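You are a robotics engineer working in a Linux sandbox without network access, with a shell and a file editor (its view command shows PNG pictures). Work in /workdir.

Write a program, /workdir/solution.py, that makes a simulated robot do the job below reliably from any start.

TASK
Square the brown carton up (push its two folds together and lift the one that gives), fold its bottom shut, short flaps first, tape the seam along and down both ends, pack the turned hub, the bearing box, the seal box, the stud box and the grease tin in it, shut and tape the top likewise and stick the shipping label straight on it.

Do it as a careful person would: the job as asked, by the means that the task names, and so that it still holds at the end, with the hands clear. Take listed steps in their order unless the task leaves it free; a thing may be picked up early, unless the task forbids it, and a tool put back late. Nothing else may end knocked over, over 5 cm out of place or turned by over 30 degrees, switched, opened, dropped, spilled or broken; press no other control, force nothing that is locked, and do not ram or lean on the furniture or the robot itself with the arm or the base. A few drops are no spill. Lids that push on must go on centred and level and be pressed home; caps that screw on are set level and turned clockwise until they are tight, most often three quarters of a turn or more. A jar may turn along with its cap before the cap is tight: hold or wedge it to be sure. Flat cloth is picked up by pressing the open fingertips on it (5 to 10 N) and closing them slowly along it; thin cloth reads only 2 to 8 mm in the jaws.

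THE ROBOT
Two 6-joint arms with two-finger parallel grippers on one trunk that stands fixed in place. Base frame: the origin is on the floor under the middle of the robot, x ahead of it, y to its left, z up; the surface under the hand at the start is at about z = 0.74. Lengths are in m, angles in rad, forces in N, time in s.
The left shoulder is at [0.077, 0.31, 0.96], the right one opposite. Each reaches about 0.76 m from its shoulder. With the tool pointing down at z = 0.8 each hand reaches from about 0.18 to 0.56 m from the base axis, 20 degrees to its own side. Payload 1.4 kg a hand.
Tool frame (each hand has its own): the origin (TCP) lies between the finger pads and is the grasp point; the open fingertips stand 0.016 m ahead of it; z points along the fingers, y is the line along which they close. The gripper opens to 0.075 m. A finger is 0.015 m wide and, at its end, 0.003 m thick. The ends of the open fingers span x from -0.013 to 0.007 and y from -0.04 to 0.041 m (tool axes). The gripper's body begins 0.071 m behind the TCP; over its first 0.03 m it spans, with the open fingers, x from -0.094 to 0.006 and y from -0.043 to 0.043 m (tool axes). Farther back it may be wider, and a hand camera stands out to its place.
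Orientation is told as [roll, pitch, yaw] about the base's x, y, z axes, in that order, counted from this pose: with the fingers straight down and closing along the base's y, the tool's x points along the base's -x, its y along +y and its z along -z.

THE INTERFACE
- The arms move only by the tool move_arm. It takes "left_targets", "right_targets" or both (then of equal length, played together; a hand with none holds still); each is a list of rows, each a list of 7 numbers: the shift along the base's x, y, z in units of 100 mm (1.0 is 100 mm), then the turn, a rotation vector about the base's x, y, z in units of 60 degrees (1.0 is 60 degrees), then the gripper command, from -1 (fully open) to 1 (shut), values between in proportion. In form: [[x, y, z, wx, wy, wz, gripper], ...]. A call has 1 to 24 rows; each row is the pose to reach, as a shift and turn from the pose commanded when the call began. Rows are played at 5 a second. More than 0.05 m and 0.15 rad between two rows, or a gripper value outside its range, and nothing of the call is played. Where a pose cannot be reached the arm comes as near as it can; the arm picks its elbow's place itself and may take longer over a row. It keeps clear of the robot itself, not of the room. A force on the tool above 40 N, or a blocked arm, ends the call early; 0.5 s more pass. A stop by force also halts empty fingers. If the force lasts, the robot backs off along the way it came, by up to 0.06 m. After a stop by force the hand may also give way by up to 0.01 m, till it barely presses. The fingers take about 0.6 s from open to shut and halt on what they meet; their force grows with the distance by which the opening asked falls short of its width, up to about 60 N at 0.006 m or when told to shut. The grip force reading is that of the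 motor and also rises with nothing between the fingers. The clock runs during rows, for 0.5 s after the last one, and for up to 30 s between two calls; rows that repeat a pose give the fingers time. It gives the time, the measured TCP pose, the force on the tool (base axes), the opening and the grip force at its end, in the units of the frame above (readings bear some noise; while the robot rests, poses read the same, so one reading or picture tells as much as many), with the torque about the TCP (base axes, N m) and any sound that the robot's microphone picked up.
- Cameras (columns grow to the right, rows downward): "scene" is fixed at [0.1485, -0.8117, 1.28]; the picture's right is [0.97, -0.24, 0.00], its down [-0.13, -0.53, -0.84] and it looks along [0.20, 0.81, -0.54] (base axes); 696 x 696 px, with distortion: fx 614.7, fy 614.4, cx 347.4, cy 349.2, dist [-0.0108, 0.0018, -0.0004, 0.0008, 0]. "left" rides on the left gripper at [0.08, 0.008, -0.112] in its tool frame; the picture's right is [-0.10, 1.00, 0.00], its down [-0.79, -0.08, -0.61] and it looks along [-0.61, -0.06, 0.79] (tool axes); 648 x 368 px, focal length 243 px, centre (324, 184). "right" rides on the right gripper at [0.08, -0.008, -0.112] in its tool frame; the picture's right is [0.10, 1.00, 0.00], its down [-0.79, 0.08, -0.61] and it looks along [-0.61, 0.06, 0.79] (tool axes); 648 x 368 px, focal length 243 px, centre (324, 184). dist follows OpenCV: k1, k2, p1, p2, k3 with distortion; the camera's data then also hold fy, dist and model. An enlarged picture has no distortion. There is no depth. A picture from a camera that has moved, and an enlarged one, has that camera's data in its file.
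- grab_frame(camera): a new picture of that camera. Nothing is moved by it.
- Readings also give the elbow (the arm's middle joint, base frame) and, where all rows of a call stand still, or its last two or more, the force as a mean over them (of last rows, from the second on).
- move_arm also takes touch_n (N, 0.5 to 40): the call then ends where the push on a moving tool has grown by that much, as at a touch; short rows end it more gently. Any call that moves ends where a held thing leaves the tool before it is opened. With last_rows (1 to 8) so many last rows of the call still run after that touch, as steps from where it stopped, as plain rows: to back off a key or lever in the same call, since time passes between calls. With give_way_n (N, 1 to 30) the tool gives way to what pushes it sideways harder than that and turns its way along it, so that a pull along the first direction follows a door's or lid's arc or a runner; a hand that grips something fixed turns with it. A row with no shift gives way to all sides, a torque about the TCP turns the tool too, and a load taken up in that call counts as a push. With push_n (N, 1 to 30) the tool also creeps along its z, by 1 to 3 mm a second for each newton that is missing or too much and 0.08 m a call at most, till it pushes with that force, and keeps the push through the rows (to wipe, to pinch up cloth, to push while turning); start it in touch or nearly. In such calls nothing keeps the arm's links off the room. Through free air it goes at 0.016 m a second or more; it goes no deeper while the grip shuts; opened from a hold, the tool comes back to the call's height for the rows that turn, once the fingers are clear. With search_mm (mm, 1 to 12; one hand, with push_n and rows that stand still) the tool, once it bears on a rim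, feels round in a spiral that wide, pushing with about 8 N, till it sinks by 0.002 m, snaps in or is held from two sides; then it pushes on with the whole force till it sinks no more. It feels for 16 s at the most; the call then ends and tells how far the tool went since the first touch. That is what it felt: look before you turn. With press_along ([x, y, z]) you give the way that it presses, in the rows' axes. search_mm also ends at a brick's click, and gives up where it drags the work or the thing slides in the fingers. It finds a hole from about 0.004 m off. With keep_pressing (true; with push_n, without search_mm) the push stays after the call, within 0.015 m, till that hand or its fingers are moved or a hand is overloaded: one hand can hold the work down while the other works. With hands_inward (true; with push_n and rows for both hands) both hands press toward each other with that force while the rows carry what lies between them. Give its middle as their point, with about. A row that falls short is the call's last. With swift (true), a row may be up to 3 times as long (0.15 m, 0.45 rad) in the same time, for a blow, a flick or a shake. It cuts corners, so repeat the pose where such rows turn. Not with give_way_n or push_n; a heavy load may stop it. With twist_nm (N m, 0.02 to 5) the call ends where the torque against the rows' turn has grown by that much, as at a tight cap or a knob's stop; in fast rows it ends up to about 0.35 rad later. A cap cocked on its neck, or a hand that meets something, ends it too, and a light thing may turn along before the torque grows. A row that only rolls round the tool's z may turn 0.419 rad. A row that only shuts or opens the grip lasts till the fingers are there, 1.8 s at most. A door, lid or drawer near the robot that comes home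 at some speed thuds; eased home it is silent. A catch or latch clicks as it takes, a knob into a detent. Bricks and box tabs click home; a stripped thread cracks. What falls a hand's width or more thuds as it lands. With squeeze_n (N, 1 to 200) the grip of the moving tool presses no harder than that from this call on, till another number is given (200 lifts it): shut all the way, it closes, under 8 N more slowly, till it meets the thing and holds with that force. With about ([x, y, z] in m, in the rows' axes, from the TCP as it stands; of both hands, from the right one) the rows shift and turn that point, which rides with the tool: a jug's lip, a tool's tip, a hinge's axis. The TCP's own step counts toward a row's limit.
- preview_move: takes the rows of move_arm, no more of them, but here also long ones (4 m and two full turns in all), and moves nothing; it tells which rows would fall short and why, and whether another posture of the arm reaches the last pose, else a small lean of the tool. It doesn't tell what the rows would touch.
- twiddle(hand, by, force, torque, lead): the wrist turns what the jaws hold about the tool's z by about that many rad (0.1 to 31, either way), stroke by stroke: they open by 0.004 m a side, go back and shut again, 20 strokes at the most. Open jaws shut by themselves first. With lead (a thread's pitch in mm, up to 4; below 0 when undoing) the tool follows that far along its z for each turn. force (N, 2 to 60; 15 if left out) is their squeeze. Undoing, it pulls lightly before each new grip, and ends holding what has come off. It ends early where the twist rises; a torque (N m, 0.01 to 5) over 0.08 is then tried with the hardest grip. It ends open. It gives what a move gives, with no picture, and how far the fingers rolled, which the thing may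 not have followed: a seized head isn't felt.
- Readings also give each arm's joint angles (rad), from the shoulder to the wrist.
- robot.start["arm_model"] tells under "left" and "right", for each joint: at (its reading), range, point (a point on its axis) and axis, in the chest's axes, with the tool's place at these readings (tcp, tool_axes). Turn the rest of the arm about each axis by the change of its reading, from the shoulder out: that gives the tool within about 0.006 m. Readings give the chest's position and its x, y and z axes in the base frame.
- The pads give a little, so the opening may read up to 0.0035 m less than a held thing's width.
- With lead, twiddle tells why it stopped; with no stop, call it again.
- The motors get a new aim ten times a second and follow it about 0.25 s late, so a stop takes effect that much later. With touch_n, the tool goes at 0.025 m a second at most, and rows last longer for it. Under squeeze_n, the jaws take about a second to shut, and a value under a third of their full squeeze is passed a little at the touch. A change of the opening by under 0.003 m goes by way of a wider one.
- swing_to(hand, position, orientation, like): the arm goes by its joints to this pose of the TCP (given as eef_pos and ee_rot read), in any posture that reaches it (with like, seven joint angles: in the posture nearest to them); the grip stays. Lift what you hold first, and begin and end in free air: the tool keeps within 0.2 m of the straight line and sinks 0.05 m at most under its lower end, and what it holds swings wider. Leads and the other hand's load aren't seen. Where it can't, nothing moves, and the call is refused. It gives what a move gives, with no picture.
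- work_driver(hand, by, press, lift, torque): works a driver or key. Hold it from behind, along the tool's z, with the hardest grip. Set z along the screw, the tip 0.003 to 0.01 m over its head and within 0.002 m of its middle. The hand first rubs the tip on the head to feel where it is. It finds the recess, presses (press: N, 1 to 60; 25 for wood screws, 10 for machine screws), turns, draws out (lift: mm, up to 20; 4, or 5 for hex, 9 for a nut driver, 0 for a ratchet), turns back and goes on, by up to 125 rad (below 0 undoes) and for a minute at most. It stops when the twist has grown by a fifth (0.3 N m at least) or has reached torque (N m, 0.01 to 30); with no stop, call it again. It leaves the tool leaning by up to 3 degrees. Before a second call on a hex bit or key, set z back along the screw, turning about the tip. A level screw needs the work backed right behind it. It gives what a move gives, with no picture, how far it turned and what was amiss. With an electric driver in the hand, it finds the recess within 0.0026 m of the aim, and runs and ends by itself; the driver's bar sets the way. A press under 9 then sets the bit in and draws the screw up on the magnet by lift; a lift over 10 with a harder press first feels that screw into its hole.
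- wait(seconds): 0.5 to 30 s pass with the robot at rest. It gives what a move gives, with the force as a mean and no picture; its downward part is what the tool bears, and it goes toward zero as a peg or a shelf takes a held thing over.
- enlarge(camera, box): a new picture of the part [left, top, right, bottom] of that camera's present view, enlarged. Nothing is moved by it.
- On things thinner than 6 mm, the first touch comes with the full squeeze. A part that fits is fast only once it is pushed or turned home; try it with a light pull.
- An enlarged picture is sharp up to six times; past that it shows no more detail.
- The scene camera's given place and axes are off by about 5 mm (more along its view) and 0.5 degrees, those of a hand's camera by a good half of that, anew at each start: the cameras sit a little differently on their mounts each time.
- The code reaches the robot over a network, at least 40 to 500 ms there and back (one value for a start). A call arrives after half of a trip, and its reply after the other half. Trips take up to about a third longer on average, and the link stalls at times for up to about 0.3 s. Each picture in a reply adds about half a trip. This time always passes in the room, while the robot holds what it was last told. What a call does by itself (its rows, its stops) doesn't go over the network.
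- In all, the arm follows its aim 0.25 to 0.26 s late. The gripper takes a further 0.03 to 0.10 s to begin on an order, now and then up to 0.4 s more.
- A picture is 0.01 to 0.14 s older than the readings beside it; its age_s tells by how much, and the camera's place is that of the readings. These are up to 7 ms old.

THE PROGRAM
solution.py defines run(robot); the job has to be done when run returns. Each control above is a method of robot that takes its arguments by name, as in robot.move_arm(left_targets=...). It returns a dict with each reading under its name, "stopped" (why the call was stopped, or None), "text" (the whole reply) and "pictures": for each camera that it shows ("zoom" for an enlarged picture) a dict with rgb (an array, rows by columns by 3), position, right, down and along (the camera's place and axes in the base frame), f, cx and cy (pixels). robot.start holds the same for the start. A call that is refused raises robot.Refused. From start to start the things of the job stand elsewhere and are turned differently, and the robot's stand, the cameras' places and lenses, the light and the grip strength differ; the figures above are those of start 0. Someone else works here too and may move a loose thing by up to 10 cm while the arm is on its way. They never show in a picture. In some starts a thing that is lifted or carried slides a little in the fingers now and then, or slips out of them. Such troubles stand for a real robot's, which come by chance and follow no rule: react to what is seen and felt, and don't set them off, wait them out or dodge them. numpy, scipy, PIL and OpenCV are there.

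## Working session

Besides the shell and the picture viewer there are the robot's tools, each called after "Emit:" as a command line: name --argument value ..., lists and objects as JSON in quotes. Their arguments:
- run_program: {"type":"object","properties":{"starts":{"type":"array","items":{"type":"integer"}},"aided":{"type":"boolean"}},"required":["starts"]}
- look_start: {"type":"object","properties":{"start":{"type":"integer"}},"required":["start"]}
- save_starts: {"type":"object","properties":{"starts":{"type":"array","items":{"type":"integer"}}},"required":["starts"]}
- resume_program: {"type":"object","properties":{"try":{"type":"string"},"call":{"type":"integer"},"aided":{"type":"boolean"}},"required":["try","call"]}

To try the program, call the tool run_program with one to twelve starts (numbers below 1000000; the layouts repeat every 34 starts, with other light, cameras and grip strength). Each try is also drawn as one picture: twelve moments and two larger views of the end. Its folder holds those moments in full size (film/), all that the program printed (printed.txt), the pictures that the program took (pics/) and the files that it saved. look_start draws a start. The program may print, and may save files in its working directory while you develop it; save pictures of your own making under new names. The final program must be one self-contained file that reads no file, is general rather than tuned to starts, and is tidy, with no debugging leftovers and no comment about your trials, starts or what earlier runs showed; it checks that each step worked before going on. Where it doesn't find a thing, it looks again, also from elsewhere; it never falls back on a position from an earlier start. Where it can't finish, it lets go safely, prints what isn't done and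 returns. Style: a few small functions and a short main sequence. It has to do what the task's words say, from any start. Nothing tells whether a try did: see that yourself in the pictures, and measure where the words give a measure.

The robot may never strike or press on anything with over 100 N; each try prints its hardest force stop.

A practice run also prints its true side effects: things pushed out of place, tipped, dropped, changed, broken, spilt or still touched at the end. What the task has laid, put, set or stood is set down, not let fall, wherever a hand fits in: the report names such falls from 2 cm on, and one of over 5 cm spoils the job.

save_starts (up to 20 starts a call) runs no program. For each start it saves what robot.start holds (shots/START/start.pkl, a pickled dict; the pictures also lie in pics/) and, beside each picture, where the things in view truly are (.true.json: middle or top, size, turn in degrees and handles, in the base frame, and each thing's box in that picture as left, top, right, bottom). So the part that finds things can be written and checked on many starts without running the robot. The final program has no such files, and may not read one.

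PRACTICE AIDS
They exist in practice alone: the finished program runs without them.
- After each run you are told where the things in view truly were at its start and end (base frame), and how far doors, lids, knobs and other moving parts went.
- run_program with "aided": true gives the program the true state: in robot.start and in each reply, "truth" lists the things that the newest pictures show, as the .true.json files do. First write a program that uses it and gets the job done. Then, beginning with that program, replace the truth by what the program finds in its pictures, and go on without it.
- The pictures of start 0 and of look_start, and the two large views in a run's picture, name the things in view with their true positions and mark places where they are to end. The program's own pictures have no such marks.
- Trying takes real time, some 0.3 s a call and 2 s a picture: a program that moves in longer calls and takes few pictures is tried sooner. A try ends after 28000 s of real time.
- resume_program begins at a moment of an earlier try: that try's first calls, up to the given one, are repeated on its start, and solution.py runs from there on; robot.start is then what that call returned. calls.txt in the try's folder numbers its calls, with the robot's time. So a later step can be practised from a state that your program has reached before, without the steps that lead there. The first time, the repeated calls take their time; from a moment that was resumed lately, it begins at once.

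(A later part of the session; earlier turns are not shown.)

```bash
cd /workdir && cat dev/tape.py
```

```text
GUN_BALLS = np.array([(0.037 + 0.03 * c, 0.0085 + 0.03 * s, 0, 0.03) for s, c in map(sincos, range(0, 360, 45))]
                     + [(0.1415, -0.0505, z, 0.014) for z in (-0.014, 0.014)] + [(0.115, -0.025, 0, 0.027)]
                     + [(u, -0.017, 0, 0.018) for u in (-0.138, -0.11, -0.08, -0.05)])
ROLLER, GUN_MASS = vec(0.1415, -0.0505, 0), vec(0.03, 0, 0)
Grasp = namedtuple('Grasp', 'at R')
REVERSED = Grasp(vec(-0.057, -0.017, 0), facing(0, 15, 180))
LIFTED = Grasp(REVERSED.at - (0.008, 0, 0.007), REVERSED.R)
TOWING = [Grasp(vec(u, -0.017, 0), turn(X, -tilt) @ facing(way, lean)) for u, way, lean, tilt in (
    (-0.07, 0, 30, 0), (-0.09, 0, 35, 0), (-0.11, 0, 40, 0), (-0.12, 0, 44, 8), (-0.12, 0, 44, 16), (-0.12, 0, 44, 24),
    (-0.09, 0, 10, 0), (-0.09, 0, 10, 20), (-0.09, 0, 30, -20),
    (-0.08, 180, 0, 0), (-0.08, 180, 25, 0), (-0.08, 180, 20, 20), (-0.08, 180, 20, -20))]
ROLLER_WAY = ((0.165, -0.055, 90), (0.1, 0.016, 90), (0, 0.012, 82), (-0.075, 0.012, 40), (-0.13, 0.012, 25), (-0.12, -0.036, 25), (-0.175, -0.02, 70))


def grasp_aim(gun, grasp, up=0.0):
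    return Aim(gun(*grasp.at[:2], GUN_HEIGHT + up), gun.R @ grasp.R, OPEN)


def gun_balls(gun):
    return np.c_[gun(0, 0, GUN_HEIGHT) + GUN_BALLS[:, :3] @ gun.R.T, GUN_BALLS[:, 3]]


def hold_gun(rig, grasp):
    """From now on the right arm's aims place the roller."""
    rig.grasp, local = grasp, lambda p: (p - grasp.at) @ grasp.R
    rig.right.work_with(local(ROLLER), (4.2, local(GUN_MASS)), np.c_[local(GUN_BALLS[:, :3]), GUN_BALLS[:, 3]])


def drooping(degrees):
    """The grasp after the gun has slid down in the fingers and turned by so much."""
    faced = turn(Y, -degrees)
    return Grasp(REVERSED.at + faced @ Z * np.interp(degrees, (8, 17), (-0.003, 0.018)), faced @ REVERSED.R)


def gun_droop(rig):
    """Roughly by how many degrees the gun has slid down in the fingers: the roll's red core then looks smaller."""
    R = rig.right
    held, R.held = R.held, R.held[:0]
    view, R.held = rig.eyes.hand(R), held
    outlines = cv2.findContours(np.uint8(view.open * view.share('red') > 0.5), cv2.RETR_EXTERNAL, cv2.CHAIN_APPROX_SIMPLE)[0]
    wide, high = max((cv2.boundingRect(outline)[2:] for outline in outlines), default=(1, 1))
    radius = min(wide ** 2 / (8 * high) + high / 2, 0.75 * wide) / view.K[0, 0]
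    log('gun in hand %.3f' % radius, true_pitch(R.R @ REVERSED.R.T))  # DEV
    return np.interp(radius, (0.18, 0.31, 0.38), (58, 17, 0))


def check_droop(rig):
    if gun_droop(rig) > 8:
        raise Upset('the tape gun has slid in the hand')


def grip_gun(rig, grasp):
    """Close the right hand on the lying gun's handle."""
    R, before = rig.right, rig.gun
    R.work_with(np.zeros(3))
    rig.arrive({R: grasp_aim(before, grasp, 0.08)}, 'tape gun', lambda: see_gun(rig, before).off(before) > 0.025)
    rig.gun_home = rig.gun_home or rig.gun
    for up in (0.03, 0.0):
        rig.follow({R: [grasp_aim(rig.gun, grasp, up)]}, speed=0.1)
        rig.settle(R, within=0.002)
    rig.go(R, grip=SHUT, hold=3)
    if not 0.012 < R.width < 0.03:
        raise Upset('the tape gun is not in the hand')


def release_gun(rig, spot):
    R = rig.right
    rig.go(R, grip=OPEN, hold=2)
    rig.shift(R, 0.08 * Z)
    R.work_with(FINGERTIP)
    see_gun(rig, spot)


def take_gun(rig):
    grip_gun(rig, REVERSED)
    hold_gun(rig, LIFTED)
    rig.blocks = {name: block for name, block in rig.blocks.items() if name not in ('roll', 'handle')}
    rig.shift(rig.right, 0.07 * Z, speed=0.1)
    check_droop(rig)


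def lay_gun(rig, spot):
    """Set the gun down flat and let go; if it droops, the table turns it level."""
    R, droop = rig.right, gun_droop(rig)
    lying = lambda up: grasp_aim(spot, REVERSED, up)._replace(grip=SHUT)
    hold_gun(rig, drooping(droop))
    R.work_with(np.zeros(3), R.load, R.held)
    rig.travel({R: lying(0.05 + 0.2 * sincos(droop)[0])})
    rig.follow({R: [lying(0.025)]}, speed=0.08)
    rig.steer(R, X, Y)
    rig.follow({R: [lying(0.0)]}, speed=0.05)
    R.work_with(np.zeros(3))
    rig.grasp = None
    rig.go(R, speed=0.05, spin=0.2)
    release_gun(rig, spot)


def tow_way(rig, goal):
    """Where to slide the gun (the goal, or a stop from which another grasp reaches it), the grasp and the ease."""
    near = rig.others(('roll', 'handle'))

    def hold(start, end):
        aims = lambda grasp: (grasp_aim(start.toward(end, share), grasp, up) for up in (0, 0.08) for share in (0, 1, 0.5))
        return rig.easiest(rig.right, TOWING, aims, near, 0.1)

    def eases(stop):
        yield 10 * gap(gun_balls(stop), rig.others(('table', 'roll', 'handle'))) - 0.1
        yield from (hold(*leg)[1] for leg in ((rig.gun, stop), (stop, goal)))
    stop = goal
    if hold(rig.gun, goal)[1] < 0:
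        stops = [Spot((rig.low[0] + x, y), rig.gun.toward(goal, share).heading)
                 for y in np.arange(-0.7, -0.45, 0.04) for x in (0.1, 0.14, 0.07) for share in (0.5, 0.7, 0.3, 0.85)]
        stop = best_of([goal] + stops, eases, 0.05)[0]
    return stop, *hold(rig.gun, stop)


def tow_gun(rig, goal):
    """Slide the lying gun along the table by its handle."""
    R = rig.right
    R.work_with(np.zeros(3))
    goal, grasp, ease = tow_way(rig, goal)
    log('gun tow', grasp.at[0], ease, goal.at, goal.heading)  # DEV
    if ease < -0.2:
        raise Stuck('the tape gun is out of reach')
    grip_gun(rig, grasp)
    rig.follow({R: [grasp_aim(rig.gun.toward(goal, share), grasp)._replace(grip=SHUT) for share in (0.25, 0.5, 0.75, 1)]}, speed=0.08, spin=0.3)
    rig.steer(R, X, Y)
    rig.go(R, hold=1)
    release_gun(rig, goal)


def gun_rest(rig):
    """A place far to the right where the gun can be taken both ways."""
    R, near = rig.right, rig.others(('table', 'carton', 'roll', 'handle'))

    def eases(spot):
        yield 10 * (spot(-0.1)[0] - rig.low[0]) + 0.1
        yield 10 * gap(gun_balls(spot), near + [rig.carton.hull()])
        yield from (rig.ease(R, grasp_aim(spot, grasp, up), near) for grasp in (REVERSED, TOWING[0]) for up in (0, 0.08))
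    R.work_with(np.zeros(3))
    rests = [Spot((x, y), way) for y in np.arange(-0.72, -0.5, 0.02) for way in range(20, 80, 10) for x in rig.low[0] + vec(0.1, 0.07, 0.13)]
    rest = best_of(rests, eases, 0.12)[0]
    log('gun rest', rest.at, rest.heading)  # DEV
    R.work_with(FINGERTIP)
    return rest


def move_gun(rig, spot):
    until(rig, 'move the tape gun', lambda: not rig.grasp and rig.gun.off(spot) < 0.025, lambda: (lay_gun if rig.grasp else tow_gun)(rig, spot), 8)


def roller_aim(rig, carton, u, z, dip, push=np.zeros(3)):
    """The aim for the roller at u along the seam and z over the top, the gun's head dipped by so many degrees.

    It allows for the twist that a low handle gives the wrist."""
    twist, aside = turn(Z, np.interp(dip, (40, 80), (-1.5, 0))), np.interp(dip, (25, 85), (-0.007, 0.001))
    return Aim(carton.spot(u, aside, carton.rim + 0.002 + z), carton.spot.R @ twist @ turn(Y, dip) @ turn(X, 90) @ rig.grasp.R, SHUT, push)


def astride_aim(carton, up, width, press=0.0, back=0.0):
    """The aim for the left hand with a finger on each long flap."""
    return Aim(carton.spot(-0.075 - back, 0, carton.rim + 0.002 + up), facing(carton.spot.heading, 40), jaws(width), -press * Z)


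def steadying_aim(carton, up=0.0, press=0.0, against=0.0):
    """The aim for the left hand on the far long flap, out of the gun's way."""
    return Aim(carton.spot(-0.035, 0.018, carton.rim + 0.002 + up), facing(carton.spot.heading - 60, 60, 45), SHUT, -press * Z - against * carton.spot.a)


def hold_flaps(rig):
    """Press both long flaps flat with the left hand, while the gun waits at the right end."""
    L, R = rig.arms
    carton = arrive(rig, {L: astride_aim(rig.carton, 0.085, 0.075), R: roller_aim(rig, rig.carton, LONG / 2 + 0.06, -0.035, 90)})
    rig.settle(L)
    for step in (((0.045, 0.075), (0.03, 0.075, 5), (0.022, 0.066, 9)), ((0.012, 0.052, 13),), ((0.002, 0.03, 16),) * 2):
        rig.follow({L: [astride_aim(carton, *pose) for pose in step]}, speed=0.06)
    carton = see_carton(rig, carton.bent(LONGS, 89), carton)
    if min(carton.flaps[LONGS]) < 55 or L.at[2] > L.aim.at[2] + 0.009:
        raise Upset('the long flaps do not go down')


def run_tape(rig, aside):
    """Run the roller up one end, along the seam and down the other end, and cut the tape there."""
    L, R = rig.arms
    carton, box, end = rig.carton, rig.carton.spot, (LONG + BOARD) / 2 + 0.012
    a, height, track = box.a, carton.rim + 0.002, carton._replace(spot=box.moved(0, aside))

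    def roll(poses, push, *free):
        for pose in poses:
            rig.follow({R: [roller_aim(rig, track, *pose, push)]}, speed=0.05, spin=0.4)
            rig.steer(R, box.n, *free)
            log('gun', ((R.at - box(0, 0, height)) @ box.R * 1000).round(), (R.force @ box.R).round(), rig.reply.get('heard', ''))  # DEV

    rig.follow({R: [roller_aim(rig, track, end + away, -0.055, 90) for away in (0.018, 0.01)]}, speed=0.06)
    check_droop(rig)
    log('gun at q0 [0 0 0] [0 0 0] err')  # DEV
    rig.settle(R, within=0.003)
    roll([(end, z, 90) for z in (-0.055, -0.035, -0.012)], -6 * a, Z)
    roll([(end, 0.004, 90), (end - 0.012, 0.016, 90)], -1.5 * a)
    rig.follow({L: [astride_aim(carton, 0.002, 0.03, 13)]})
    roll([(end - 0.02, 0.012, 90)], -4 * Z, a)
    roll([(0.08, 0.012, 82), (0.055, 0.012, 78), (0.03, 0.012, 78), (0.007, 0.012, 82)], -8 * Z, a)
    shot(rig, 'half', box(0, 0, height), .35)  # DEV
    rig.follow({L: [astride_aim(carton, 0.005, 0.03), astride_aim(carton, 0.035, 0.03, 0, 0.01), Aim(box(-0.1, 0.09, height + 0.05), steadying_aim(carton).R),
                    Aim(box(-0.03, 0.12, height + 0.05), grip=SHUT)]}, speed=0.12)
    roll([(-0.022, 0.012, 69), (-0.05, 0.012, 55), (-0.075, 0.012, 40)], -8 * Z, a)
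    roll([(-0.09, 0.012, 32), (-0.1, 0.012, 32)], -8 * Z, a)
    roll([(-0.1, 0.014, 28), (-end - 0.01, 0.012, 25)], 0 * a, a, Z)
    rig.follow({L: [steadying_aim(carton, 0.025)]}, speed=0.12)
    rig.settle(L, within=0.003)
    rig.follow({L: [steadying_aim(carton, 0, 15)]}, speed=0.05)
    shot(rig, 'steady', box(0, 0, height), .35)  # DEV
    roll([(-end - 0.01, -0.004, 25), (-end - 0.006, -0.019, 25)], 0 * a, a, Z)
    roll([(-end, -0.019, 25), (-end, -0.015, 25)], 3 * a, Z)
    rig.follow({L: [steadying_aim(carton, 0, 15, 3)]}, speed=0.05)
    roll([(-end, -0.016, 25)], 5 * a, Z)
    roll([(-end, z, 25) for z in (-0.02, -0.029, -0.038)] + [(-end, -0.048, 33)], 7 * a, Z)
    shot(rig, 'finish', box(-end, 0, height), .25)  # DEV
    roll([(-end, -0.056, 48), (-end - 0.004, -0.056, 58)], 4 * a, Z)
    rig.follow({L: [steadying_aim(carton, 0, 15)], R: [roller_aim(rig, track, -end - 0.01, -0.056, 62)]}, speed=0.05)
    roll([(-end - 0.03, -0.05, 65), (-end - 0.06, -0.02, 70), (-end - 0.06, 0.04, 70)], 0 * a)
    rig.follow({L: [steadying_aim(carton, 0.004), steadying_aim(carton, 0.05)]}, speed=0.1)
    see_carton(rig, carton.bent(LONGS, 90), carton.bent(LONGS, 50))


def tape_lookouts(rig, near):
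    """Aims from which the hands see the carton's top and both its ends."""
    box, top = rig.carton.spot, rig.carton.rim + 0.002
    poses = ((-0.14, 0.03, 0.06, -10, 25), (0.2, -0.03, 0.08, 135, 20)) if near else ((-0.15, 0.07, 0.09, -20, 30), (0.19, -0.065, 0.11, 112, 20))
    return {arm: Aim(box(u, v, top + up), facing(box.heading + way, lean), SHUT) for arm, (u, v, up, way, lean) in zip(rig.arms, poses)}


def is_taped(rig):
    """Whether the tape is seen along the seam and down both ends; in doubt it is looked at from a second place."""
    views, top = [], rig.carton.rim + 0.002
    for near in (False, True):
        rig.travel(tape_lookouts(rig, near))
        shut = see_carton(rig, *(rig.carton.bent(LONGS, angle) for angle in (90, 50))).bent(LONGS, 90)
        box = shut.spot
        fresh = [rig.eyes.close_up(box(0, 0, top), 0.35), *map(rig.eyes.hand, rig.arms)]
        views += fresh + [aligned(view, shut.solids()) for view in fresh]
        log('shot', last_pic())  # DEV
        stretches = [([box(u, 0, top) for u in np.linspace(-0.09, 0.09, 10)], Z)]
        stretches += [([box(end * (LONG + BOARD) / 2, 0, top - z) for z in (0.016, 0.026, 0.036)], end * box.a) for end in (1, -1)]
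        if min([taped_share(views, np.array(points), normal, box.n) for points, normal in stretches]) > (0.85 if near else 0.95):
            note_carton(rig, shut)
            return True
    return False


def tape(rig):
    def done():
        park(rig, rig.left)
        move_gun(rig, rig.gun_rest)
        return passes and is_taped(rig)

    def step():
        fold_longs(rig)
        bring(rig, rig.taping, 0.016 if passes else 0.03)
        park(rig, rig.left)
        take_gun(rig)
        hold_flaps(rig)
        passes.append((0, 0, -0.01, 0.01)[len(passes) % 4])
        run_tape(rig, passes[-1])
    passes = []
    until(rig, 'tape the seam', done, step, 7)
```

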